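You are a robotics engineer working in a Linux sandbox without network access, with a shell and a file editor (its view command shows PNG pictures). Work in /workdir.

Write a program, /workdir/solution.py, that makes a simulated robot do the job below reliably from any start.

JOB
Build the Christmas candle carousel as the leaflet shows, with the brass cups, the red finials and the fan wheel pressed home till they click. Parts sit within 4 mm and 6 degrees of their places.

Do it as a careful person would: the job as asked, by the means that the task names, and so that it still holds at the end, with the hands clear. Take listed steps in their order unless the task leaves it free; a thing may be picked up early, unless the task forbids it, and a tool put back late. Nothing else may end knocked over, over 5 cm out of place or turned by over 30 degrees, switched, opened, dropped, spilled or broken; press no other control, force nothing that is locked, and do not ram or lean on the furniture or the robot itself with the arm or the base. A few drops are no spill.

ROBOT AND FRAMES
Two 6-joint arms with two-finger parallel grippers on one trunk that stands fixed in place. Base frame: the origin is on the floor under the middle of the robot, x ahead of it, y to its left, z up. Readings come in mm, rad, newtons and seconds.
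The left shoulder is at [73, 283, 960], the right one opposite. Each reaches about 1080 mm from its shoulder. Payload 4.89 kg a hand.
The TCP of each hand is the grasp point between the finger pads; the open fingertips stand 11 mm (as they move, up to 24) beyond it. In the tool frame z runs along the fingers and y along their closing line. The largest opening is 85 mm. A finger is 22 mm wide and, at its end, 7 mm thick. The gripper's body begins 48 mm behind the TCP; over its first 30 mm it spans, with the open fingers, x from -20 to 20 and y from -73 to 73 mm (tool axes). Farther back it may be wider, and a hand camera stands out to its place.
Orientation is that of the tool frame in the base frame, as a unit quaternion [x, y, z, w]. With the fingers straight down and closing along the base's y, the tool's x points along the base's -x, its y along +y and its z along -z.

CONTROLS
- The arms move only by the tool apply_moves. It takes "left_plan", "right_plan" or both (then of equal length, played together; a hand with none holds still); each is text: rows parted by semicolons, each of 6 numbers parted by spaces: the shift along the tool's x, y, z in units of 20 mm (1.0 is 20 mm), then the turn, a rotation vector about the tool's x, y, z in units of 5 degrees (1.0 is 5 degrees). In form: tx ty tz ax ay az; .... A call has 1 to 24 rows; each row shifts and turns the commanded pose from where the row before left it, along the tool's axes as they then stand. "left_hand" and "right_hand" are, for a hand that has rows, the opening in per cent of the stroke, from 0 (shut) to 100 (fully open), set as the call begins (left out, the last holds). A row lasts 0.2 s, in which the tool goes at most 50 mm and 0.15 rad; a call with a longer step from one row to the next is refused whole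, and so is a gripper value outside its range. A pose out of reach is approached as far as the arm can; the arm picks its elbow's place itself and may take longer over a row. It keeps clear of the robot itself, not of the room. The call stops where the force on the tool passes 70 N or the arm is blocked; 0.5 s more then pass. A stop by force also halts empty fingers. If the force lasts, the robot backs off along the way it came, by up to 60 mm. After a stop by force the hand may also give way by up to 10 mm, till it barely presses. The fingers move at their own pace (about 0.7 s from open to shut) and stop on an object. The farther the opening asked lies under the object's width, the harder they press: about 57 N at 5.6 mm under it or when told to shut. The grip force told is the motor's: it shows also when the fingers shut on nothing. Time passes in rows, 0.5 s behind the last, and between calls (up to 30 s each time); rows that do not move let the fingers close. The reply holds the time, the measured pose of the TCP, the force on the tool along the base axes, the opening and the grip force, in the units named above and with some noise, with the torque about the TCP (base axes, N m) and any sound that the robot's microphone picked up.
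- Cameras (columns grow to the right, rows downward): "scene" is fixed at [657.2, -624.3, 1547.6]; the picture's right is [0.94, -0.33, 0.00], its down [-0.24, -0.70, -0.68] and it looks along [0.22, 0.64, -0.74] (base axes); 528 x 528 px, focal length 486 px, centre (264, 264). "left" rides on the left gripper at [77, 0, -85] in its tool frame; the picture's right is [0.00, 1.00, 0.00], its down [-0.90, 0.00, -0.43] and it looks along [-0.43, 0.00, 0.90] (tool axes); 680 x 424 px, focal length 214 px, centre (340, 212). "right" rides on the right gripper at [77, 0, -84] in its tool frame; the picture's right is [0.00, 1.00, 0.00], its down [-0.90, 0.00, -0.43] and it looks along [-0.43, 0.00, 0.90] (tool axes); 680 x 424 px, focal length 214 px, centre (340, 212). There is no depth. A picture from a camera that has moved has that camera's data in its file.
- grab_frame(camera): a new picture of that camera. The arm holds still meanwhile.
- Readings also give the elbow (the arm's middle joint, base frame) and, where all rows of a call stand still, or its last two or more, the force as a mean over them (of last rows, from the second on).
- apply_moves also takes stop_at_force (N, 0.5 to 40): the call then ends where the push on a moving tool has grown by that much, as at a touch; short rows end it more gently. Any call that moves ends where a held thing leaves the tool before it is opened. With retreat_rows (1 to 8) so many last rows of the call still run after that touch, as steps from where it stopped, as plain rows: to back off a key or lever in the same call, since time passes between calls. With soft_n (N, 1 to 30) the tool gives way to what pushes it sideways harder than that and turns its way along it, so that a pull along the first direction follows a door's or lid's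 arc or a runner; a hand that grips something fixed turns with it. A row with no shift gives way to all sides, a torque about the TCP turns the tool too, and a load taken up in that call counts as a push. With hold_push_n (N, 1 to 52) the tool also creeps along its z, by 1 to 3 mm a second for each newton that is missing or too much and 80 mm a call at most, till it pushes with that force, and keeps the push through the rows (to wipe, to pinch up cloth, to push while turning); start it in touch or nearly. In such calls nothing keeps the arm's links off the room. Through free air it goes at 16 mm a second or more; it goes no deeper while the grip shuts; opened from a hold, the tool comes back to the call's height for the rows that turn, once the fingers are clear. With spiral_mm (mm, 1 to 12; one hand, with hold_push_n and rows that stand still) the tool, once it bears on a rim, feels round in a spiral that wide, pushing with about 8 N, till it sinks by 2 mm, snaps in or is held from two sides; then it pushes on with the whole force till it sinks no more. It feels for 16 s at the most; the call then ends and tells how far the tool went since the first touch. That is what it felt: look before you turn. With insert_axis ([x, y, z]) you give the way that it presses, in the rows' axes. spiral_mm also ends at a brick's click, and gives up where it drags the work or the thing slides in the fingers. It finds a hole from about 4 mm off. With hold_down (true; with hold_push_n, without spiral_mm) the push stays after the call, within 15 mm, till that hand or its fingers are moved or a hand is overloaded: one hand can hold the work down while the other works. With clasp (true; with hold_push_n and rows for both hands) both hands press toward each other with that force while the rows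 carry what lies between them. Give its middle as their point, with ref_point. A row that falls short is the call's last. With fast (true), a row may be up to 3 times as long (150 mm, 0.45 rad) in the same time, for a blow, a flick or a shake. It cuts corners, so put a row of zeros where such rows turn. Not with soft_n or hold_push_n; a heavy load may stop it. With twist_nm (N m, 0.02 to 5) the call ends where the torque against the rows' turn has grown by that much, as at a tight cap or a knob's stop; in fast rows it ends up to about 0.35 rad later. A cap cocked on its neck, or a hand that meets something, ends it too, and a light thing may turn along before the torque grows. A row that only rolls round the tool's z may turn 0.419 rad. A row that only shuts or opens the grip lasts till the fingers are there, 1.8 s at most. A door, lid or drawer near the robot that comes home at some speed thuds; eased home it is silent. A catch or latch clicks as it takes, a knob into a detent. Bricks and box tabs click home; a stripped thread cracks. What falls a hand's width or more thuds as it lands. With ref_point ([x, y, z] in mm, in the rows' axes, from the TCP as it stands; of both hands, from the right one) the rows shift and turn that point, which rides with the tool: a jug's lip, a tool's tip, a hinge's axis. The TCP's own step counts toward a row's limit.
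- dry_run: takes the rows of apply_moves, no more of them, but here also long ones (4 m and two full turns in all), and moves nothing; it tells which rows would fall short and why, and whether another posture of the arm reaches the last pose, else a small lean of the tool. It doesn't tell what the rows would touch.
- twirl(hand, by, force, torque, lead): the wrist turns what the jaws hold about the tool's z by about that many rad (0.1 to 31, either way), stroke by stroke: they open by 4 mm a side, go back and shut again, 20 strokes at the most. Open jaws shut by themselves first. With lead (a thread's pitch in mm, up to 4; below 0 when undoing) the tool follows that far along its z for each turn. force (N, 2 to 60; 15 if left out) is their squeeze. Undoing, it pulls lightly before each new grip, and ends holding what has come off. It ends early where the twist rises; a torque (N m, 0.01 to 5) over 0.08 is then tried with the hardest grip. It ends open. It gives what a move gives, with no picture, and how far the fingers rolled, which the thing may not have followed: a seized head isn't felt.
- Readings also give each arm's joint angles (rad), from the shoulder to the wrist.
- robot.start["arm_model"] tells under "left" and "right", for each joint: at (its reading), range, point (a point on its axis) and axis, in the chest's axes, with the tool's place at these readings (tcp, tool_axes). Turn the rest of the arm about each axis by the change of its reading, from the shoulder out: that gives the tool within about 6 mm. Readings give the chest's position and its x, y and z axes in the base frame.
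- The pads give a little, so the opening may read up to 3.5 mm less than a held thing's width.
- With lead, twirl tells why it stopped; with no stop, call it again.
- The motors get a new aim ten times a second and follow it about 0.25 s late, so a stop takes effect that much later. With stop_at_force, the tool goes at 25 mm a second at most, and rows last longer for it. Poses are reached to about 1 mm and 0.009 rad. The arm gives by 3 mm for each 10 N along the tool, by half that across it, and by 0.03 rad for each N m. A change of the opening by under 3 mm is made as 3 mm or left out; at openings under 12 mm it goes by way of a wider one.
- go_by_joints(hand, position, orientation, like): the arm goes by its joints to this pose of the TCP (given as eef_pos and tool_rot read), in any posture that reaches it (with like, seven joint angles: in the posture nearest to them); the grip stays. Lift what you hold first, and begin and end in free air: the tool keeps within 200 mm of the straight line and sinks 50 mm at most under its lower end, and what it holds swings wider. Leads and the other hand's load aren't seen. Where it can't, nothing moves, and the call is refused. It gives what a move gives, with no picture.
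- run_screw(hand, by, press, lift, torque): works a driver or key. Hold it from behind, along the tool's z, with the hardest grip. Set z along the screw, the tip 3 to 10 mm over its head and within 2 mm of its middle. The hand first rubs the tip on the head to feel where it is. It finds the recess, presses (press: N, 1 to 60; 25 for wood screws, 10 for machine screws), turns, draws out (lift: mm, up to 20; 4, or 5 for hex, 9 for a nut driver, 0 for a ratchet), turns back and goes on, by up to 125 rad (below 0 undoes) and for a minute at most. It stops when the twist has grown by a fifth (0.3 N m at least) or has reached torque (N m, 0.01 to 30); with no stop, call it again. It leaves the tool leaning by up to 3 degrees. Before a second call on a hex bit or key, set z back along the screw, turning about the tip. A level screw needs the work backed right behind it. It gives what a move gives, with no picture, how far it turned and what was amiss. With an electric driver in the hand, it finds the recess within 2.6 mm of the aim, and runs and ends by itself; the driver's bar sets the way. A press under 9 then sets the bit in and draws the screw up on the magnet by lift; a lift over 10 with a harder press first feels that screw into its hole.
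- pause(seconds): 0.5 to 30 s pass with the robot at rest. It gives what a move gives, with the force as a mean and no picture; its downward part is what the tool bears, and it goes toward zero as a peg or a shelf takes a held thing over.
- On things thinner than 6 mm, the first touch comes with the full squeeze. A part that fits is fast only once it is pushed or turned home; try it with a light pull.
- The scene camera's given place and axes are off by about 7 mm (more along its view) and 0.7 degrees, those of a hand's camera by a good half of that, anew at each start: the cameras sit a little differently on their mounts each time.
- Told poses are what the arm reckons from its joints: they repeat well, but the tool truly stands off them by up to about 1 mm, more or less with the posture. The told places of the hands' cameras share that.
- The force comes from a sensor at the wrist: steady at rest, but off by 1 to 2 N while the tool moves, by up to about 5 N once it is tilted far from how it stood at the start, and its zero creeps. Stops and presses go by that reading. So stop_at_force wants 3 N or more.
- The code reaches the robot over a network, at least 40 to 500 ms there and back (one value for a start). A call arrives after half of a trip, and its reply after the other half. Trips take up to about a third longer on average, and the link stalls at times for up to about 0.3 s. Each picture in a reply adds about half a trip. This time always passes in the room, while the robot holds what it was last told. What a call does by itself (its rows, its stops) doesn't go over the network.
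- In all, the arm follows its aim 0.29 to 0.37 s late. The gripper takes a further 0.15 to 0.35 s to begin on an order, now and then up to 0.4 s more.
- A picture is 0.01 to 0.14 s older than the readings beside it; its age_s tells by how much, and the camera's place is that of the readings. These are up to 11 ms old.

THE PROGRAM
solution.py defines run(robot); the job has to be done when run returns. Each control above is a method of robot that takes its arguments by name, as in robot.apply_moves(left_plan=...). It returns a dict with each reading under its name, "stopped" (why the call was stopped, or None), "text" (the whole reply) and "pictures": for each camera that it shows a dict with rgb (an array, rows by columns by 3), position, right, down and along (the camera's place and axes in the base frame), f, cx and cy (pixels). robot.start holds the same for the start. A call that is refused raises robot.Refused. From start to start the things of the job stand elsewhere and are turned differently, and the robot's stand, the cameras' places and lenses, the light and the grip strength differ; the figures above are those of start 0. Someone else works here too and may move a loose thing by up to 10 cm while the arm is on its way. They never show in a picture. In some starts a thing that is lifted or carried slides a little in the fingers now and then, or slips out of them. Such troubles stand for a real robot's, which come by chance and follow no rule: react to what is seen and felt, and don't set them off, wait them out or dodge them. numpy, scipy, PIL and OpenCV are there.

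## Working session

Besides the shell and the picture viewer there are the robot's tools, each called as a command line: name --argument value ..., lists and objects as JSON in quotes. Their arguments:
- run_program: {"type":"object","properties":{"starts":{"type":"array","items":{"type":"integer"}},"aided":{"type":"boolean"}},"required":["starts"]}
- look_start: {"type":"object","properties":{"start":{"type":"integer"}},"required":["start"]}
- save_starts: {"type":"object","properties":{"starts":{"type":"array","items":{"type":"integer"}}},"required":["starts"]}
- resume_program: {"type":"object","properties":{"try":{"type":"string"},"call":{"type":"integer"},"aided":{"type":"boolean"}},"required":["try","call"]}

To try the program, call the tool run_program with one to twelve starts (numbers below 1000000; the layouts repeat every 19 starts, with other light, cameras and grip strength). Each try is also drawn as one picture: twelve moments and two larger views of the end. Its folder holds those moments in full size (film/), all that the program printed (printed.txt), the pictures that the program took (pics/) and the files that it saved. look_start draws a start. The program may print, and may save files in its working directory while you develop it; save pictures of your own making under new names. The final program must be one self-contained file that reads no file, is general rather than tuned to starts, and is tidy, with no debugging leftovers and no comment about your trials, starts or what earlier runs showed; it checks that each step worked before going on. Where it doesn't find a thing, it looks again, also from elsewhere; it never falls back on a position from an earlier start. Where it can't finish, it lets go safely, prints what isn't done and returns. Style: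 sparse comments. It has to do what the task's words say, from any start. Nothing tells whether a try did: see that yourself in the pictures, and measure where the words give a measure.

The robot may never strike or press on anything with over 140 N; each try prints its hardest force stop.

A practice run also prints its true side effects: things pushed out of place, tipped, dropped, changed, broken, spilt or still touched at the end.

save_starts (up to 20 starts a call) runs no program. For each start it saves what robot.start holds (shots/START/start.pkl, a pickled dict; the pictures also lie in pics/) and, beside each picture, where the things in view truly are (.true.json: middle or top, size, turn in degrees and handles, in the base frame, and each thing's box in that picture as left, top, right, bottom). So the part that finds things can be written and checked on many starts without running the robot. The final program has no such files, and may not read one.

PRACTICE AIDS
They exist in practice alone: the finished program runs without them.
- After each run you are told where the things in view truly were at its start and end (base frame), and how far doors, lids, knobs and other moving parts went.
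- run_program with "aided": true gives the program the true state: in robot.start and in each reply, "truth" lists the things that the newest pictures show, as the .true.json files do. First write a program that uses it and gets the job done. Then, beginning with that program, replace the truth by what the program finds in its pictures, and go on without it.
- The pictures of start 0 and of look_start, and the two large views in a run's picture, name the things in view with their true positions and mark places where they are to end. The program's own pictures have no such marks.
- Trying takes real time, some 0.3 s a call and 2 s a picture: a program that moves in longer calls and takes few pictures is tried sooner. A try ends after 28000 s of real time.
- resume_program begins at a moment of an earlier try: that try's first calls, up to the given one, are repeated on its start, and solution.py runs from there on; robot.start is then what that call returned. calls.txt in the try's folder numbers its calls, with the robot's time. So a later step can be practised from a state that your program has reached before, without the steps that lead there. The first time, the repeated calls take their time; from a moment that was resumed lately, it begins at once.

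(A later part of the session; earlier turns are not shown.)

```bash
cd /workdir/dev; cat src/g_job.py
```

```text
# ---------------------------------------------------------------- the job

# x, y, heading and tilt of the left hand as it looks over the table; the right hand mirrors them.
LOOKOUTS = [(620, 480, 0, 0), (790, 480, 0, -20), (860, 450, 0, 12), (850, 200, -12, 12), (740, 170, -20, -20),
            (620, 180, -15, 5), (680, 300, -25, 35)]
SEARCH = [(0, 0), (0, 0), (2, 0), (-2, 0), (1, 1.7), (-1, -1.7), (1, -1.7), (-1, 1.7), (4, 0), (-4, 0), (6, 0), (-6, 0)]
STIFFNESS = np.array([5.0, 5.0, 2.2])
PRESS_LEAN = 21 * DEG


class Job:
    def __init__(self, robot):
        self.arms, self.world = [Arm(robot, hand) for hand in HANDS], World()
        self.random, self.rounds, self.base_ready = np.random.default_rng(0), 0, False
        self.keep_out, self.target, self.mishaps = np.zeros((0, 3)), None, 0

    # ------------------------------------------------------------ moving

    def move(self, arm, poses, **options):
        why = arm.play(poses, **options)
        self.check_hold(arm)
        if why:
            raise Trouble(why)

    def check_hold(self, arm):
        part = arm.part
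        if part and arm.width < 2.5:
            arm.part = None
            self.world.forget(part)
            raise Trouble("the %s slipped out" % part.kind.name)
        if part and abs(arm.width - arm.gripped) > 2:
            arm.gripped = arm.width
            raise Trouble("the %s has shifted in the fingers" % part.kind.name)

    def travel(self, arm, goal, opening=None, lowest=TABLE):
        """Up, across at the least height that is clear, and down to the goal."""
        ground = self.world.ground(arm.part)
        points = hand_points(85) + hand_points(0)[:1] + ([arm.held.out(arm.part.kind.sparse)] if arm.part else [])
        points, height = np.float32(np.vstack(points)), max(arm.pose.p[2], goal.p[2])
        for _ in range(5):
            path = arm.sweep(arm.pose, goal, height)
            p, R = np.array([pose.p for pose in path]), np.array([pose.R for pose in path])
            swept = spread(p, R, points)
            gap = min(ground.gaps(swept, 3)[0].min(), swept[..., 2].min() - lowest,
                      ground.gaps(Posture(arm, p, R).joints, 4)[0].min() - 55)
            if gap > 17:
                break
            height += 19 - gap
        if height > arm.pose.p[2] + 2:
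            self.move(arm, arm.column(arm.pose, arm.pose.p[2], height))
        down = arm.column(goal, height, goal.p[2])
        self.move(arm, path[1:] + path[-1:] * bool(down) + down, still=2, opening=opening)
        arm.zero = arm.force

    def make_way(self, arm, lowest=TABLE):
        """Parks the other arm beside the table."""
        for other in self.arms:
            park = Pose([470, 560 * other.side, 1060], aimed(0, 0))
            if other is not arm and norm(other.pose.p - park.p) > 30:
                self.travel(other, park, lowest=lowest)

    def feel(self, arm, goal, force, step=2.5):
        """Moves toward the goal till something is touched. Gives whether it was."""
        touched = arm.play([goal], step=step, still=1, stop_at_force=force)
        self.check_hold(arm)
        return bool(touched)

    def touch_down(self, arm, near, goal, force):
        """Lines up at a near pose, then goes on slowly toward the goal, till something is touched."""
        arm.zero, arm.heard = arm.force, ""
        for _ in range(4):
            if self.feel(arm, near, force, step=5):
                return
            if apart(arm.pose.p, near.p) < 0.55:
                break
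        self.feel(arm, goal, force)

    def relax(self, arm):
        """Takes the push off the tool."""
        for _ in range(4):
            if norm(arm.push) > 3:
                arm.play([arm.aim.moved(arm.push / STIFFNESS)], step=5, pushing=True)

    def lift(self, arm, rise):
        """Raises the held part, unless its weight shows that it is fast in the carousel."""
        start = arm.pose
        self.move(arm, arm.column(start, start.p[2], start.p[2] + min(rise, 25)), step=9, still=1)
        if arm.push[2] < -3.4:
            self.move(arm, [start], step=4, still=1)
            arm.part.pose = arm.pose * arm.held
            self.let_go(arm, arm.grasp.width + 9)
            raise Trouble("the part is held fast")
        if rise > 27:
            self.move(arm, arm.column(arm.pose, arm.pose.p[2], start.p[2] + rise), step=12, still=1)

    def look(self, arm):
        rgb, tool, opening = arm.picture()
        view = View(rgb, arm.camera, tool, opening)
        if arm.part:
            self.watch_hold(arm, view)
            hulls = [corners for _, corners in placed(arm.part.kind.pieces, tool * arm.held)]
            view.blind |= cv2.dilate(view.shadow(hulls), disc(2))
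        view.mind(self.world.racks)
        self.world.watch(view, arm.part)
        return view

    def look_round(self):
        """Both hands look over the table, each round from somewhat other places."""
        ground, views = self.world.ground(), []
        for arm in self.arms:
            self.make_way(arm, lowest=930)
            pictures = []
            for x, y, heading, tilt in LOOKOUTS:
                shift = self.random.uniform(-1, 1, 3) * [25, 50, 0] * (self.rounds > 0)
                pose = Pose(shift + [x, y * arm.side, 1000], aimed(heading * arm.side * DEG, tilt * DEG))
                gap = ground.gaps(arm.in_reach(pose).out(np.vstack(hand_points(85))), 4)[0]
                self.travel(arm, arm.in_reach(pose.moved(max(30 - gap, 0) * UP)), STROKE, lowest=930)
                pictures.append(arm.picture())
            if not self.rounds:
                arm.camera.calibrate([rgb for rgb, _, _ in pictures])
            views += [View(rgb, arm.camera, tool, opening) for rgb, tool, opening in pictures]
        self.rounds += 1
        self.world.take_stock(views)

    # ------------------------------------------------------------ taking and leaving

    def pick(self, arm, part, grasp, tool, opening):
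        """Looks closely, then grips the part. Gives False if the look calls for a new plan."""
        planned, grip = part.pose, part.pose.inv() * tool
        over = part.top - tool.out(hand_points(opening)[0])[:, 2].min()
        self.make_way(arm)
        self.travel(arm, arm.in_reach(tool.moved((over + 25) * UP)), opening)
        views = []
        for height in (min(over + 5, 28), 0):
            views.insert(0, self.look(arm))
            if part.seat:
                self.world.locate_carousel(views)
            else:
                self.world.refit(part, views)
            changed = norm(part.middle - planned.out(part.kind.middle)) > 4 or between(part.pose.axis, planned.axis) > 5 * DEG
            if changed or self.world.stale:
                return False
            tool = part.pose * grip
            if height:
                self.move(arm, arm.column(tool, arm.pose.p[2] + 22, tool.p[2] + height), step=15, still=1)
        arm.zero, arm.heard = arm.force, ""
        met = arm.play([tool.moved((arm.pose.p[2] - tool.p[2] - 4) * UP), tool], step=5, stop_at_force=6)
        if not met:
            self.move(arm, [], still=2, opening=0)
        if met or not -3.5 < arm.width - grasp.width < 2:
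            self.move(arm, [], still=2, opening=opening)
            self.distrust(part.kind, grasp)
            raise Trouble("no good grip on the " + part.kind.name)
        held = arm.pose.inv() * part.pose
        centre = grip.out((fingertip(grasp.width) - 8) * UP)
        error = (held.out(centre) - grip.inv().out(centre)) * [1, 0, 1]
        arm.part, arm.grasp, arm.held, arm.gripped = part, grasp, grip.inv().moved(error), arm.width
        LOG.say("picked", part.kind.name, arm.hand, "lean", round(grasp.lean / DEG), "w", arm.width, "err", error)  #DEV
        return True

    def watch_hold(self, arm, view):
        """Corrects where the held part sits between the fingers."""
        kind, foot = arm.part.kind, (view.tool * arm.held).p
        if kind is CANDLE:
            return
        taller = [corners for part in self.world.parts if part is not arm.part
                  for _, corners in placed(part.kind.pieces, part.pose) if corners[:, 2].max() > foot[2] + 5]
        pads = (fingertip(arm.width) - 8) * UP
        shift, evidence = slide(kind, arm.held, pads, view.with_blind(view.shadow(taller)))
        LOG.held(arm, view.tool, pads, shift, evidence)  #DEV
        if evidence > 0.045:
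            arm.held = shift * arm.held

    def let_go(self, arm, opening):
        """Opens, rises clear of the part and looks back at it."""
        part, arm.part = arm.part, None
        arm.play([], still=2, opening=opening)
        over = part.top - arm.pose.out(hand_points(opening)[0])[:, 2].min()
        top = arm.pose.p[2] + max(over, 0) + 20
        for _ in range(2):
            if not arm.play(arm.column(arm.pose, arm.pose.p[2], top), step=14, still=1):
                break
        return self.look(arm)

    def set_down(self, arm, tool, opening):
        part = arm.part
        place = tool * arm.held
        place = Pose(place.p, self.upright(place.R))
        self.travel(arm, arm.in_reach(tool.moved(25 * UP)))
        view = self.look(arm)
        if view.share("table", place.out(part.kind.sparse) * [1, 1, 0] + TABLE * UP) < 0.3:
            self.world.stale = True
        tool = place * arm.held.inv()
        self.touch_down(arm, tool.moved(6 * UP), tool.moved(-20 * UP), 4)
        self.relax(arm)
        pose = arm.pose * arm.held
        part.pose, part.views = pose.moved((TABLE - pose.out(part.kind.corners)[:, 2].min()) * UP), []
        part.seen_close = False
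        LOG.say("down", part.kind.name, pose.p - part.pose.p)  #DEV
        view = self.let_go(arm, opening)
        self.world.refit(part, [view])
        part.views = [view]

    @staticmethod
    def upright(R):
        return swing(R[:, 2], UP) @ R if between(R[:, 2], UP) < 10 * DEG else R

    def insert(self, arm, seat, tool, opening):
        world, part = self.world, arm.part
        twist = (world.place_of(seat).inv() * tool * arm.held).yaw
        if seat.symmetry:
            twist -= wrap(twist + seat.local.yaw, seat.symmetry)
        place = world.place_of(seat)

        def over(height, offset=(0, 0)):
            sideways = np.cross(UP, tool.R[:, 1]) * offset[0] + tool.R[:, 1] * offset[1]
            return Pose(place.p + height * UP + sideways, place.R @ spin(twist)) * arm.held.inv()

        def height():
            return (arm.pose * arm.held).p[2] - place.p[2]

        self.travel(arm, arm.in_reach(over(seat.depth + 24)))
        offsets = itertools.cycle(SEARCH)
        for _ in range(len(SEARCH) + 2):
            offset, place = next(offsets), world.locate_seat(seat, [self.look(arm)])
            if Posture(arm, over(0).p, over(0).R).span > 808:
                raise Trouble("the seat of the %s is out of reach" % part.kind.name)
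            self.touch_down(arm, over(seat.depth + 4.5, offset), over(-10, offset), 8)
            if 3 < height() < seat.depth - 1.8 and not arm.clicked:
                LOG.say("wedged", height())  #DEV
                self.feel(arm, arm.pose.moved(-(height() + 8) * UP), 16)
            LOG.say("touch", part.kind.name, (arm.pose * arm.held).p - place.p, "F", arm.push)  #DEV
            if arm.clicked or height() < min(0.55 * seat.depth, 12):
                break
            # Meeting the rim early shows that the part has slid down in the fingers.
            if height() > seat.depth + 1.5:
                arm.held = arm.held.moved((seat.depth - height()) * arm.pose.R[2])
                offsets = itertools.cycle(SEARCH[1:])
            self.relax(arm)
            self.lift(arm, seat.depth + 24 - height())
        else:
            raise Trouble("the %s does not go in" % part.kind.name)
        part.pose = arm.pose * arm.held
        world.fill(seat, part)
        if seat.clicks and (arm.clicked or arm.grasp.lean < PRESS_LEAN):
            self.press(arm, seat)
        self.relax(arm)
        if not world.sits(seat, [self.let_go(arm, opening)]):
            raise Trouble("the %s may not be seated" % part.kind.name)

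    def press(self, arm, seat):
        """Pushes straight down, easing off sideways, till the part clicks and is felt to be home."""
        for _ in range(12):
            if arm.push[2] > (6 if arm.clicked else 56):
                break
            sink = 2.5 if arm.clicked else np.clip((60 - arm.push[2]) / STIFFNESS[2], 2, 7)
            if arm.play([arm.aim.moved(arm.push * [1, 1, 0] / STIFFNESS - sink * UP)], step=3.5, still=1, pushing=True):
                break
        high = (arm.pose * arm.held).p[2] - self.world.place_of(seat).p[2]
        LOG.say("pressed", seat.kind.name, repr(arm.heard), "F", arm.push, "high", round(high, 1))  #DEV
        seat.pressed = arm.clicked or (high < 1.2 and arm.push[2] > 50)

    def press_again(self, seat):
        """Grips a part that sits loosely in its place from above and presses it home."""
        part = seat.part
        holds = [grasp for grasp in grasps(part.kind) if grasp.lean < 31 * DEG]
        stop = Stop(part.kind, part.pose, self.arms, holds, 0)
        stop.check(self.world.ground(part))
        costs = stop.cost + np.array([[grasp.cost + 4 * grasp.lean] for grasp in holds]) + self.doubt(stop.cost.shape)
        if costs.min() == np.inf:
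            raise Trouble("the %s can't be reached to press it" % part.kind.name)
        a, g, k = np.unravel_index(costs.argmin(), costs.shape)
        arm, opening = self.arms[a], int(stop.opening[g, k])
        if self.pick(arm, part, holds[g], Pose(stop.p[g, k], stop.R[g, k]), opening):
            self.press(arm, seat)
            self.relax(arm)
            if not (self.world.sits(seat, [self.let_go(arm, opening)]) and seat.pressed):
                raise Trouble("the %s did not click" % part.kind.name)

    # ------------------------------------------------------------ choosing moves

    def doubt(self, shape):
        """Random costs that make for other grasps after a mishap."""
        return self.random.uniform(0, min(0.5 * (self.mishaps - 1), 2), shape) if self.mishaps > 1 else 0

    @staticmethod
    def distrust(kind, failed):
        for grasp in grasps(kind):
            if grasp.width == failed.width:
                grasp.cost += 0.8 * math.exp(-abs(grasp.lean - failed.lean) / 0.25)

    def seat_stops(self, seat):
        kind, holds, stops = seat.kind, grasps(seat.kind), []
        added = np.array([[0.5 * grasp.cost + 6 * (seat.clicks and grasp.lean > PRESS_LEAN)] for grasp in holds])
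        for twist in (0, 60 * DEG) if kind is TURNTABLE else [0]:
            pose = self.world.base.pose * Pose(self.world.in_base(seat).p + 3.5 * UP * (kind is STAR), spin(twist))
            # A tree right behind the shaft is the hardest to put in.
            extra = 5 * max(pose.R[0] @ unit(hole) - 0.5 for hole in TREE_HOLES) if kind is TURNTABLE else 0
            stops.append(Stop(kind, pose, self.arms, holds, kind.period, extra, seat.depth - 10, seat, added))
        return stops

    def relay_stops(self, part, holds, shunned=()):
        """Places on the table where the part may wait: standing, or lying any way round."""
        kind, stops = part.kind, []
        ways = [(0, heading * DEG, kind.shaky) for heading in (range(0, 180, 30) if kind.flat else [0])]
        if part.pose.tilt > 30 * DEG:
            side = min(kind.rests, key=lambda tilt: abs(tilt - 95))
            ways += [(side, heading * DEG, 0.5) for heading in range(0, 360, 45)]
        radius = max(kind.radius, kind.height / 2 * (len(ways) > 6))
        for spot, cost in self.world.free_spots(part, radius, np.vstack([self.keep_out, *shunned])):
            for tilt, heading, extra in ways:
                pose = kind.resting(spot, tilt, heading, TABLE + 3 * (kind is FINIAL and not tilt))
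                stops.append(Stop(kind, pose, self.arms, holds, kind.period * kind.flat, cost + extra))
        return stops

    def start_stop(self, part):
        kind, holds = part.kind, grasps(part.kind)
        return Stop(kind, part.pose, self.arms, holds, kind.period, rise=kind.peg * part.racked,
                    added=self.doubt((2, len(holds), 24)))

    def carry(self, part, move):
        arm, grasp, take, stop, leave = move
        LOG.plan(part, move)  #DEV
        if self.pick(arm, part, grasp, *take):
            self.lift(arm, 25)
            if stop.seat:
                self.insert(arm, stop.seat, *leave)
            else:
                self.set_down(arm, *leave)

    def advance(self, kind):
        """One move toward seating a part of this kind."""
        seats = [seat for seat in self.world.seats if seat.kind is kind and not seat.part]
        parts = self.world.loose(kind)
        if not parts:
            raise Trouble("no %s is found" % kind.name)
        goals, ways = [self.seat_stops(seat) for seat in seats], []
        for part in parts:
            start, ground, relays = self.start_stop(part), self.world.ground(part), None
            ways.append([first_move(start, [], stops, ground) for stops in goals])
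            for k, stops in enumerate(goals):
                if ways[-1][k][0] > 8:
                    relays = relays or self.relay_stops(part, grasps(kind))
                    ways[-1][k] = first_move(start, relays, stops, ground)
        costs = np.minimum([[cost for cost, _ in row] for row in ways], 99)
        i, j = min(zip(*linear_sum_assignment(costs)), key=lambda pair: costs[pair])
        if costs[i, j] == 99:
            i, j = np.unravel_index(costs.argmin(), costs.shape)
        LOG.say("cost", kind.name, costs.tolist() and np.round(costs).astype(int).tolist())  #DEV
        if ways[i][j][1]:
            self.carry(parts[i], ways[i][j][1])
        elif not self.free(parts):
            raise Trouble("the %s can't be reached" % kind.name)

    def put_aside(self, parts, shunned=()):
        """Moves the tallest of the parts that can be moved to a free spot. Gives False if there is none."""
        for part in sorted(parts, key=lambda part: -part.top):
            stops = self.relay_stops(part, grasps(part.kind), shunned)
            move = stops and first_move(self.start_stop(part), [], stops, self.world.ground(part))[1]
            if move:
                self.carry(part, move)
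                return True
        return False

    def free(self, parts):
        """Moves a thing away that crowds one of the parts."""
        outline = np.vstack([part.pose.out(part.kind.sparse) for part in parts])
        near = cKDTree(outline[:, :2])
        crowd = [other for other in self.world.loose() if other not in parts and not other.racked
                 and near.query(other.pose.out(other.kind.sparse)[:, :2])[0].min() < 45]
        return self.put_aside(crowd, [outline + 40 * level(a) for a in range(6)])

    # ------------------------------------------------------------ the base

    def in_the_way(self, target):
        start = self.world.base.pose.p
        track = np.linspace(start, target, 12)[:, :2]
        parts = []
        for part in self.world.loose():
            gaps = np.linalg.norm(part.pose.out(part.kind.sparse)[:, None, :2] - track, axis=2).min(0) - BASE.radius
            if not part.racked and (gaps.min() < min(14, gaps[0] - 1) or gaps[-1] < min(26, gaps[0] - 1)):
                parts.append(part)
        return parts

    def building_spot(self):
        """Where both arms reach all of the base, with little to clear away."""
        world, survey = self.world, self.world.survey
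        free = survey.table.copy()
        edge = cv2.distanceTransform(free, cv2.DIST_L2, 5) * survey.CELL - BASE.radius
        free[:] = 1
        free[survey.cells(world.fixed)] = 0
        gaps = cv2.distanceTransform(free, cv2.DIST_L2, 5) * survey.CELL - BASE.radius
        start, left, right = world.base.pose.p, self.arms[0].root, self.arms[1].root

        def cost(target):
            track = gaps[survey.cells(np.linspace(start, target, 12))]
            if edge[survey.cells([target])][0] < 8 or track.min() < min(10, track[0] - 2):
                return np.inf
            far = np.maximum([apart(target + [69, 48, 0], right) - 890, apart(target, left) - 800, 1.5 * (45 - track[-1])], 0)
            return ((far / 35) ** 2).sum() + sum(0.6 + 0.4 * part.kind.shaky for part in self.in_the_way(target))

        return min([start] + [np.array([x, y, TABLE]) for x in range(720, 900, 12) for y in range(-120, 200, 12)], key=cost)

    def bring_base(self):
        """One move toward having the base at its building spot."""
        world = self.world
        if self.target is None:
            self.target = self.building_spot()
            LOG.say("target", self.target, world.base.pose.p, [part.kind.name for part in self.in_the_way(self.target)])  #DEV
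        track = np.linspace(world.base.pose.p, self.target, 12)
        self.keep_out = np.vstack([slab(circle(r, 400), 0) + p for p in track for r in (40, 80, 120)])
        parts = self.in_the_way(self.target)
        if apart(world.base.pose.p, self.target) < 12:
            self.base_ready = True
        elif not parts:
            self.drag_base()
        elif not (self.put_aside(parts) or self.free(parts)):
            raise Trouble("the way for the base can't be cleared")

    def drag_base(self):
        """Presses two fingertips on the base and draws it over the table."""
        world, ground = self.world, self.world.ground(self.world.base)
        shift = self.target - world.base.pose.p
        contact, ways = world.base.pose.p + 25 * unit(shift) + (RACK - TABLE) * UP, []
        for arm, tilt, flip in itertools.product(self.arms, range(-35, 36, 5), (0, math.pi)):
            R = aimed(bearing(shift), tilt * DEG) @ spin(flip)
            p = contact - fingertip(56) * R[:, 2] + 11 * abs(R[2, 0]) * UP + np.outer(np.linspace(0, 1, 8), shift)
            Rs = np.array([R] * len(p))
            cost = (hand_cost(ground, p - 3 * UP, Rs, 56) + arm_cost(ground, Posture(arm, p, Rs))).max()
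            ways.append((cost + Posture(arm, p[0] + 50 * UP, R).strain(), arm, Pose(p[0], R)))
        cost, arm, tool = min(ways, key=lambda way: way[0])
        LOG.say("drag", arm.hand, round(cost, 1), shift, round(between(tool.axis, -UP) / DEG))  #DEV
        if cost == np.inf:
            raise Trouble("the base can't be reached")
        self.make_way(arm)
        self.travel(arm, tool.moved(45 * UP), 56)
        planned = world.base.pose.p
        world.locate_carousel([self.look(arm)])
        if world.stale or apart(planned, world.base.pose.p) > 6:
            return
        self.touch_down(arm, tool.moved(6 * UP), tool.moved(-8 * UP), 5)
        pushed = arm.aim.moved(-(13 - arm.push[2]) / STIFFNESS[2] * UP)
        arm.play([pushed, pushed, pushed.moved(shift + 3 * unit(shift))], step=6, still=1, pushing=True)
        world.set_base(world.base.pose.moved(shift))
        for _ in range(2):
            arm.play(arm.column(arm.pose, arm.pose.p[2], tool.p[2] + 70), step=15, still=1)
        world.locate_carousel([self.look(arm)])

    # ------------------------------------------------------------ the whole

    def free_hands(self):
        """Puts down whatever is still held and lifts both hands clear."""
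        for arm in self.arms:
            part = arm.part
            if part and not part.seat and not arm.clicked:
                try:
                    self.move(arm, arm.column(arm.pose, arm.pose.p[2], arm.pose.p[2] + 25), step=10)
                    hold = Grasp(arm.held.inv(), arm.grasp.width, 0)
                    ground, stops = self.world.ground(part), self.relay_stops(part, [hold])
                    for stop in stops:
                        stop.check(ground)
                    index = self.arms.index(arm)
                    stop = min(stops, key=lambda stop: stop.best[index].min(), default=None)
                    if stop and stop.cost[index].min() < np.inf:
                        self.set_down(arm, *stop.hand(index, 0, stop.cost[index, 0].argmin()))
                except Trouble:
                    pass
            if arm.part:
                arm.part.pose = arm.pose * arm.held
                self.let_go(arm, arm.grasp.width + 9)

    def step(self):
        world = self.world
        if world.stale:
            self.look_round()
            self.target = None
        elif not self.base_ready:
            self.bring_base()
        else:
            self.keep_out = np.vstack([slab(circle(r, 400), 0) + world.base.pose.p for r in (110, 125)])
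            seat = next(seat for seat in world.seats if not seat.done)
            loose = [other for other in world.seats if other.kind is seat.kind and other.part and not other.done]
            if loose:
                self.press_again(loose[0])
            else:
                self.advance(seat.kind)

    def run(self):
        world, most, idle, checked = self.world, 0, 0, False
        while idle < 30 and self.mishaps < 4:
            done = sum(seat.done for seat in world.seats)
            if done > most:
                most, self.mishaps, idle = done, 0, 0
            idle += 1
            try:
                if done == len(world.seats) and not world.stale:
                    if checked:
                        break
                    world.stale = True
                checked = world.stale
                self.step()
            except Trouble as trouble:
                LOG.say("TROUBLE", trouble)  #DEV
                self.mishaps += 1
                self.free_hands()
                world.stale = True
        for arm in self.arms:
            self.make_way(arm, lowest=930)
        missing = [seat.kind.name for seat in world.seats if not seat.done]
        print("Not done: " + ", ".join(missing) if missing else "The carousel is built.")


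def run(robot):
    robot = LOG.open(robot)  #DEV
    job = Job(robot)
    LOG.job = job  #DEV
    job.run()
```

```bash
cd /workdir/dev; cat src/f_world.py src/d_arm.py
```

```text
# ---------------------------------------------------------------- what is where

class Part:
    def __init__(self, kind, pose, views=()):
        self.kind, self.pose, self.views = kind, pose, list(views)
        self.seat, self.seen_close, self.racked = None, False, False

    @property
    def middle(self):
        return self.pose.out(self.kind.middle)

    @property
    def top(self):
        return self.pose.out(self.kind.corners)[:, 2].max()

    def land(self, racks):
        """Makes the height exact if it is nearly that of the table or of a rack's hole."""
        lowest = self.pose.out(self.kind.corners)[:, 2].min()
        inside = any(cv2.pointPolygonTest(np.float32(rack[:4, :2]), self.pose.p[:2], False) > 0 for rack in racks)
        self.racked = self.pose.tilt < 0.1 and lowest < RACK - 4 and (inside or lowest > TABLE + 3)
        floor = RACK - self.kind.peg if self.racked else TABLE
        if abs(floor - lowest) < 4.5 and self.kind is not TURNTABLE:
            self.pose = self.pose.moved((floor - lowest) * UP)

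    def overlaps(self, other):
        return any(a.kind.contains(a.pose.into(b.pose.out(b.kind.sparse))).mean() > 0.15
                   for a, b in ((self, other), (other, self)))


class Seat:
    """Where a part belongs, in the frame of the base or of the turntable. depth: how far it slides in."""

    def __init__(self, kind, at, depth, symmetry=0, clicks=False):
        self.kind, self.local, self.depth, self.symmetry, self.clicks = kind, Pose(at), depth, symmetry * DEG, clicks
        self.part, self.pressed, self.seen = None, False, False

    @property
    def done(self):
        return self.part is not None and (self.pressed or not self.clicks)


def leaflet_steps():
    return ([Seat(TURNTABLE, 8 * UP, 12, symmetry=60)]
            + [Seat(TREE, p + 20.5 * UP, 8) for p in TREE_HOLES]
            + [Seat(CUP, p + 10 * UP, 10, clicks=True) for p in CUP_HOLES]
            + [Seat(PILLAR, p + 7 * UP, 13) for p in PILLAR_HOLES]
            + [Seat(BAR, 130 * UP, 60, symmetry=180)]
            + [Seat(FINIAL, p + 144 * UP, 12, clicks=True) for p in PILLAR_HOLES]
            + [Seat(CANDLE, p + 25 * UP, 14) for p in CUP_HOLES]
            + [Seat(FAN, 174.5 * UP, 15.5, symmetry=45, clicks=True), Seat(STAR, 200 * UP, 10, symmetry=180)])


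class World:
    def __init__(self):
        self.seats, self.parts, self.racks = leaflet_steps(), [], []
        self.base, self.survey, self.fixed = None, None, np.zeros((0, 3))
        self.stale = True

    def loose(self, kind=None):
        return [part for part in self.parts if not part.seat and part is not self.base and kind in (None, part.kind)]

    def lacking(self, kind):
        return STOCK[kind] - sum(part.kind is kind for part in self.parts)

    def ground(self, without=None):
        points = [part.pose.out(part.kind.skin) for part in self.parts if part is not without]
        return Ground(np.vstack(points + [self.fixed, box((450, 1250), (-750, 750), [TABLE])]))

    def in_base(self, seat):
        return self.seats[0].local * seat.local if seat.kind is TREE else seat.local

    def place_of(self, seat):
        return self.base.pose * self.in_base(seat)

    def set_base(self, pose):
        self.base.pose = Pose([*pose.p[:2], TABLE], spin(pose.yaw))
        for seat in self.seats:
            if seat.part:
                seat.part.pose = self.place_of(seat)

    def turn_seat(self, seat, pose):
        """Notes how a part is turned in its seat."""
        seat.local = Pose(seat.local.p, seat.local.R @ spin((self.place_of(seat).inv() * pose).yaw))
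        self.set_base(self.base.pose)

    def fill(self, seat, part):
        seat.part, seat.pressed, seat.seen, part.seat = part, False, False, seat
        self.turn_seat(seat, part.pose)

    def forget(self, part):
        if part.seat:
            part.seat.part = None
        self.parts.remove(part)

    def carousel(self, turning=False):
        """What is built, in the base's frame. Unless asked for, the pieces that turn have no colour and only hide."""
        pieces = list(BASE.pieces)
        for seat in filter(lambda seat: seat.part, self.seats):
            for tone, corners in placed(seat.kind.pieces, self.in_base(seat)):
                turns = seat.kind in (TURNTABLE, TREE, FAN, STAR) and apart(corners.mean(0), (0, 0)) > 3
                pieces.append(("" if turns and not turning else tone, corners))
        return pieces

    def unhidden(self, views, point, own=None):
        """The views, blind where other parts stand in front of a point."""
        hulls = [corners for part in self.parts if part is not own for _, corners in placed(part.kind.pieces, part.pose)]
        middles = np.array([corners.mean(0) for corners in hulls])
        masked = []
        for view in views:
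            nearer = np.linalg.norm(middles - view.pose.p, axis=1) < norm(point - view.pose.p)
            front = [hulls[k] for k in np.flatnonzero(nearer & (middles[:, 2] > point[2]))]
            masked.append(view.with_blind(view.blind | view.shadow(front)))
        return masked

    def locate_carousel(self, views):
        pose, score = fit(self.carousel(), self.base.pose, views, (6, 6, 0.3, 0.1, 0.1, 4), (7, 4, 2, 2), pivot=20 * UP)
        LOG.say("carousel", round(score, 2), pose.p, round(pose.yaw / DEG, 1), LOG.truth("base", pose.p))  #DEV
        if score < 0.25:
            raise Trouble("the base is not where it was")
        self.set_base(pose)
        seat = self.seats[0]
        if seat.part:
            pieces = TURNTABLE.pieces + sum((placed(TREE.pieces, s.local) for s in self.seats[1:4] if s.part), [])
            starts = [seat.part.pose] + [best_turn(TURNTABLE, seat.part.pose, views)] * (not any(s.part for s in self.seats[1:4]))
            fits = [fit(pieces, start, views, (0.7, 0.7, 0.2, 0.1, 0.1, 15), (9, 5, 3, 2), pivot=30 * UP) for start in starts]
            self.turn_seat(seat, max(fits, key=lambda entry: entry[1])[0])

    def locate_seat(self, seat, views):
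        """The seat's pose, from what is seen right round it."""
        self.locate_carousel(views)
        rim = self.place_of(seat).out(seat.depth * UP)
        pose = self.base.pose
        if seat.kind is not BAR:
            pose, _ = fit(self.carousel(True), pose, views, (2, 2, 0.05, 0.01, 0.01, 0.01), (4, 2, 2), focus=rim)
            LOG.say("hole", pose.p - self.base.pose.p)  #DEV
        return Pose([*(pose * self.in_base(seat)).p[:2], self.place_of(seat).p[2]], self.place_of(seat).R)

    def refit(self, part, views):
        """Brings a loose part's pose in line with new views of it."""
        kind = part.kind
        views = self.unhidden(views + best_views(part.views, part.middle, 3), part.middle, part)
        pose, score = fit(kind.pieces, part.pose, views, resting_slack(part.pose, 4, 8), (7, 4, 2, 2))
        if not part.seen_close and (kind in (CUP, TREE, FINIAL) or score < 0.4):
            better, other = likeliest(kind, list(kind.stances(pose.out(kind.middle))), views)
            LOG.say("other", round(better, 2), other.p, round(other.tilt / DEG))  #DEV
            if better > score + 0.1 and (between(other.axis, pose.axis) > 8 * DEG or norm(other.p - pose.p) > 3):
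                pose = other
        newest = fit(kind.pieces, pose, views[:1], (1, 1, 0.5, 0.3, 0.3, 1), (2,))[1]
        LOG.say("refit", kind.name, round(score, 2), round(newest, 2), pose.out(kind.height / 2 * UP), round(pose.tilt / DEG), "moved", pose.p - part.pose.p, LOG.truth(kind.name, pose.p))  #DEV
        in_sight = sum(len(points) for _, points, _ in views[0].outlines(kind.pieces, pose))
        if newest < (0.12 if kind is PILLAR else 0.22) * ramp(in_sight, 25, 60):
            raise Trouble("the %s is not where it was" % kind.name)
        part.pose, part.seen_close = pose, True
        part.land(self.racks)

    def sits(self, seat, views):
        """Whether the seat's part is seen to be down in it."""
        kind, place = seat.kind, self.place_of(seat)
        views = self.unhidden(views, place.out(kind.middle), seat.part)
        if kind is FAN:
            place = best_turn(kind, place, views)
        lean = 50 / max(kind.height, kind.radius / 2)
        pose, score = fit(kind.pieces, place, views, (0.8, 0.8, 3, lean, lean, 10 * bool(kind.period)), (6, 4, 2, 2), pivot=0 * UP)
        high, limit = pose.p[2] - place.p[2], 8 if kind is PILLAR or seat.clicks and not seat.pressed else 4.5
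        LOG.say("sits", kind.name, round(score, 2), pose.p - place.p, round(pose.tilt / DEG, 1), LOG.truth(kind.name, pose.p))  #DEV
        if score < 0.33 or high > limit or pose.tilt > 6 * DEG:
            return False
        if kind.period and kind is not BAR:
            self.turn_seat(seat, pose)
        seat.seen = True
        return True

    def watch(self, view, carried):
        """Notes bare table, and whether any loose part in the view has gone from its place."""
        survey = self.survey
        table = view.tone("table") * (1 - view.blind)
        survey.bare |= survey.table & (view.layer(table, survey.ORIGIN, survey.CELL, survey.SHAPE, TABLE) > 0.9)
        for part in self.loose():
            kind = part.kind
            body = np.vstack([corners.mean(0) + 0.5 * (corners - corners.mean(0)) for tone, corners in kind.pieces if tone == kind.tone])
            body = part.pose.out(body)
            if part is not carried and norm(part.middle - view.pose.p) < 450 and view.sees(body).mean() > 0.8:
                if view.share("table", body) > 0.6 and view.share(kind.tone, body) < 0.1:
                    LOG.say("gone", kind.name, part.middle)  #DEV
                    self.stale = True

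    def take_stock(self, views):
        """Works out from a round of views what is built and where everything else is."""
        self.survey = survey = Survey(views)
        self.racks = survey.racks
        self.parts = [part for part in self.parts if part.seat]
        self.find_base(views)
        hidden = {}
        for seat in filter(lambda seat: seat.part, self.seats):
            if not self.sits(seat, best_views(views, seat.part.middle, 7)) and not (seat.pressed and seat.seen):
                if seat.seen:
                    hidden[seat] = seat.part
                self.forget(seat.part)
        wanted = filter(self.lacking, STOCK)
        found = [(score, Part(kind, pose, views)) for kind in wanted for score, pose in survey.find(kind)]
        for score, part in sorted(found, key=lambda entry: -entry[0]):
            spare = self.lacking(part.kind) - (score < 0.52) * sum(seat.kind is part.kind for seat in hidden)
            if score > (0.33 if part.kind is PILLAR else 0.4) and spare > 0 and not any(map(part.overlaps, self.parts)):
                part.land(self.racks)
                self.parts.append(part)
                self.adopt(part)
                LOG.say("found", part.kind.name, round(score, 2), part.pose.out(part.kind.height / 2 * UP), round(part.pose.tilt / DEG), LOG.truth(part.kind.name, part.pose.p))  #DEV
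        # A part that was seen in its seat before and turns up nowhere else is only hard to see.
        for seat, part in hidden.items():
            if not seat.part and self.lacking(seat.kind):
                seat.part = part
                self.parts.append(part)
        self.racks = [rack for rack in self.racks if all(apart(rack.mean(0), fan.middle) > 80 for fan in self.loose(FAN))]
        self.racks += [slab(circle(50, 16) + part.pose.p[:2], TABLE, RACK) for part in self.loose(TURNTABLE) if part.racked]
        racks = skin(self.racks, 3.0) if self.racks else np.zeros((0, 3))
        self.fixed = np.r_[racks, survey.leaflet(np.vstack([racks] + [part.pose.out(part.kind.skin) for part in self.parts]))]
        self.stale = False

    def find_base(self, views):
        found = sorted(self.survey.find(BASE), key=lambda entry: -entry[0]) if self.base is None or not self.parts else []
        if self.parts:
            found = [self.search_carousel(views)]
        if not found or found[0][0] < 0.3:
            raise Trouble("the base is not found")
        pose = found[0][1]
        if self.base:
            pose = Pose(pose.p, spin(self.base.pose.yaw + wrap(pose.yaw - self.base.pose.yaw, math.pi)))
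        self.base = Part(BASE, pose)
        self.parts.append(self.base)
        self.set_base(pose)
        self.locate_carousel(best_views(views, pose.p, 7))

    def search_carousel(self, views):
        """Finds the base with parts on it, as (score, pose)."""
        views = best_views(views, self.base.pose.p, 7)
        dark = self.survey.layer("dark", RACK)
        cover = cv2.filter2D(dark, -1, np.float32(disc(35))) * self.survey.area
        centre = self.survey.points(np.unravel_index(cover.argmax(), cover.shape))[0]
        starts = [self.base.pose] + [Pose(centre, self.base.pose.R @ spin(a * DEG)) for a in range(-48, 49, 8)]
        fits = [fit(self.carousel(), start, views, (15, 15, 0.3, 0.1, 0.1, 6), (14, 8, 4, 2), pivot=20 * UP) for start in starts]
        return max(fits, key=lambda entry: entry[1])[::-1]

    def adopt(self, part):
        """Takes a part that turns up in an empty seat as placed."""
        for seat in self.seats:
            offset = self.place_of(seat).into(part.pose.p)
            if seat.kind is part.kind and not seat.part and apart(offset, (0, 0)) < 3 and part.pose.tilt < 5 * DEG:
                if -4 < offset[2] < (7 if seat.clicks else 2.5) and (seat.kind is not TREE or self.seats[0].part):
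                    self.fill(seat, part)

    def room(self, without, keep_out):
        """For each cell of the table, how far it is to the nearest thing or edge."""
        survey = self.survey
        free = survey.bare.copy()
        for points in [self.fixed, keep_out] + [part.pose.out(part.kind.skin) for part in self.parts if part is not without]:
            free[survey.cells(points)] = 0
        return cv2.distanceTransform(free, cv2.DIST_L2, 5) * survey.CELL

    def free_spots(self, part, radius, keep_out):
        """Spots well apart on the bare table, near ones first, each with a cost for being far or cramped."""
        room = self.room(part, keep_out)
        cells = np.argwhere(room > radius + 14)
        points = self.survey.points(cells)
        costs = (ramp(-room[tuple(cells.T)], -radius - 40, -radius - 14) + np.linalg.norm(points - part.middle, axis=1) / 600
                 + ramp(points[:, 0], 800, 1000) + ramp(abs(points[:, 1]), 250, 650))
        spots = []
        while len(spots) < 18 and len(points):
            best = costs.argmin()
            spots.append((points[best], costs[best]))
            far = np.linalg.norm(points - points[best], axis=1) > 75
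            points, costs = points[far], costs[far]
        return spots


# ---------------------------------------------------------------- arms

UPPER_ARM, FOREARM, WRIST_BACK, WRIST_SIDE, WRIST_LINK = 425.0, 392.0, 242.0, 134.0, 100.0
STROKE = 85.0


def aimed(heading, tilt):
    """A tool that points down and, by the tilt, toward the heading. Its camera is at the back."""
    return spin(heading) @ turn(-tilt * LEFT) @ np.diag([-1.0, 1, -1])


def dot(a, b):
    return (a * b).sum(-1)


class Posture:
    """How an arm stands with its tool at one pose, or at each of many."""

    def __init__(self, arm, p, R):
        z = R[..., 2]
        wrist = p - WRIST_BACK * z - arm.root
        radius = np.maximum(np.hypot(wrist[..., 0], wrist[..., 1]), 2 * WRIST_SIDE)
        heading = np.arctan2(wrist[..., 1], wrist[..., 0]) + np.arcsin(arm.side * WRIST_SIDE / radius)
        self.out = np.stack([np.cos(heading), np.sin(heading), 0 * heading], -1)
        across = np.cross(UP, self.out)
        self.link = np.cross(z, across)
        self.link /= np.linalg.norm(self.link, axis=-1, keepdims=True) + 1e-9
        knuckle = wrist - WRIST_LINK * self.link
        self.forward = dot(knuckle, self.out)
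        self.rise = knuckle[..., 2]
        self.span = np.hypot(self.forward, self.rise)
        self.roll = np.arctan2(dot(R[..., 1], self.link), -dot(R[..., 0], self.link))
        self.tilt = np.arccos(np.clip(-z[..., 2], -1, 1))
        bend = np.arccos(np.clip((UPPER_ARM ** 2 + self.span ** 2 - FOREARM ** 2) / (2 * UPPER_ARM * self.span), -1, 1))
        lean = (np.arctan2(self.forward, self.rise) - bend)[..., None]
        elbow = UPPER_ARM * (np.sin(lean) * self.out + np.cos(lean) * UP)
        end = knuckle + arm.side * 127 * across
        self.joints = arm.root + np.stack([wrist, knuckle, (knuckle + end) / 2, end]
                                          + [end + k * (elbow - end) for k in (0.2, 0.4, 0.6)], -2)

    def strain(self):
        """How awkward the posture is; endless where the arm can't take it."""
        possible = (self.span < 797) & (self.forward > 290) & (abs(self.roll) < 2.9) & (self.tilt < 62 * DEG)
        return np.where(possible, (self.tilt / 0.7) ** 2 + ramp(self.span, 765, 797) + 0.15 * abs(self.roll), np.inf)


class Arm:
    def __init__(self, robot, hand):
        self.robot, self.hand, self.side = robot, hand, 1 if hand == "left" else -1
        self.root = np.add(robot.start["chest position"], robot.start["arm_model"][hand]["point"][0])
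        self.camera, self.offsets = Camera(robot.start["pictures"][hand]), []
        self.part, self.grasp, self.held, self.gripped, self.heard = None, None, None, 0.0, ""
        self.read(robot.start)
        self.aim, self.zero = self.pose, self.force

    def read(self, reply):
        hand = self.hand
        self.pose = Pose(reply[hand + "_eef_pos"], Rotation.from_quat(reply[hand + "_tool_rot"]).as_matrix())
        self.force, self.width = np.array(reply[hand + "_contact_force"], float), reply[hand + "_width"]
        self.heard += str(reply.get("heard", ""))

    @property
    def push(self):
        """The force on the tool, less what was last read in free air."""
        return self.force - self.zero

    @property
    def clicked(self):
        return "snap" in self.heard or "click" in self.heard

    def play(self, poses, step=35.0, still=0, opening=None, pushing=False, **options):
        """Leads the tool through the poses. Gives why it was stopped, or None.

        Rows start from the measured pose, except while the arm pushes and so lags behind its aim.
        """
        if not pushing:
            self.aim = self.pose
        if opening is not None:
            options[self.hand + "_hand"] = round(100 * opening / STROKE, 1)
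        path = [self.aim]
        for goal in poses:
            last = path[-1]
            count = math.ceil(max(norm(goal.p - last.p) / step, last.angle_to(goal) / 0.135, 1e-3))
            path += [last.toward(goal, k / count) for k in range(1, count + 1)]
        path += path[-1:] * still
        rows = [np.r_[a.into(b.p) / 20, rotvec(a.R.T @ b.R) / (5 * DEG)] for a, b in zip(path, path[1:])]
        for first in range(0, len(rows), 24):
            plan = "; ".join(" ".join("%.5f" % value for value in row) for row in rows[first:first + 24])
            reply = self.robot.apply_moves(**{self.hand + "_plan": plan}, **options)
            self.read(reply)
            LOG.move(self, reply, path[min(first + 24, len(rows))], options)  #DEV
            if reply["stopped"]:
                self.aim = self.pose
                return reply["stopped"]
        self.aim = path[-1]
        return None

    def in_reach(self, pose):
        """The pose, drawn in toward the shoulder if it is too far."""
        for _ in range(3):
            posture = Posture(self, pose.p, pose.R)
            pose = pose.moved(-posture.out * max(posture.forward - math.sqrt(806 ** 2 - posture.rise ** 2), 0))
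        return pose

    def column(self, pose, start, end):
        """Poses straight over a pose, from one height to another."""
        heights = np.linspace(start, end, math.ceil(abs(end - start) / 34) + 1)[1:]
        return [self.in_reach(pose.moved((height - pose.p[2]) * UP)) for height in heights]

    def sweep(self, start, goal, height):
        """Level poses round the shoulder from over start to over goal, with no joint near its end."""
        def state(pose):
            arm = pose.p - self.root
            return np.r_[apart(pose.p, self.root), bearing(arm), Posture(self, pose.p, pose.R).roll, pose.axis]

        first, last = state(start), state(goal)
        angle = abs(last - first)[1:3].sum() + between(start.axis, goal.axis)
        count = math.ceil(max(apart(start.p, goal.p) / 33, angle / 0.14, 1))
        poses = []
        for radius, heading, roll, *z in np.linspace(first, last, count + 1):
            p, z = np.r_[(self.root + radius * level(heading))[:2], height], unit(z)
            x = -Posture(self, p, swing(UP, z)).link
            poses.append(self.in_reach(Pose(p, np.c_[x, np.cross(z, x), z] @ spin(roll))))
        return poses

    def picture(self):
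        """A picture, the tool's pose as it was taken, and the opening."""
        picture = self.robot.grab_frame(camera=self.hand)["pictures"][self.hand]
        u, _, vt = np.linalg.svd(np.c_[picture["right"], picture["down"], picture["along"]])
        tool = Pose(picture["position"], u @ vt) * MOUNT.inv()
        self.offsets.append(tool.p - self.pose.p)
        LOG.picture(self, picture, tool.moved(-np.median(self.offsets, 0)))  #DEV
        return picture["rgb"], tool.moved(-np.median(self.offsets, 0)), self.width
```

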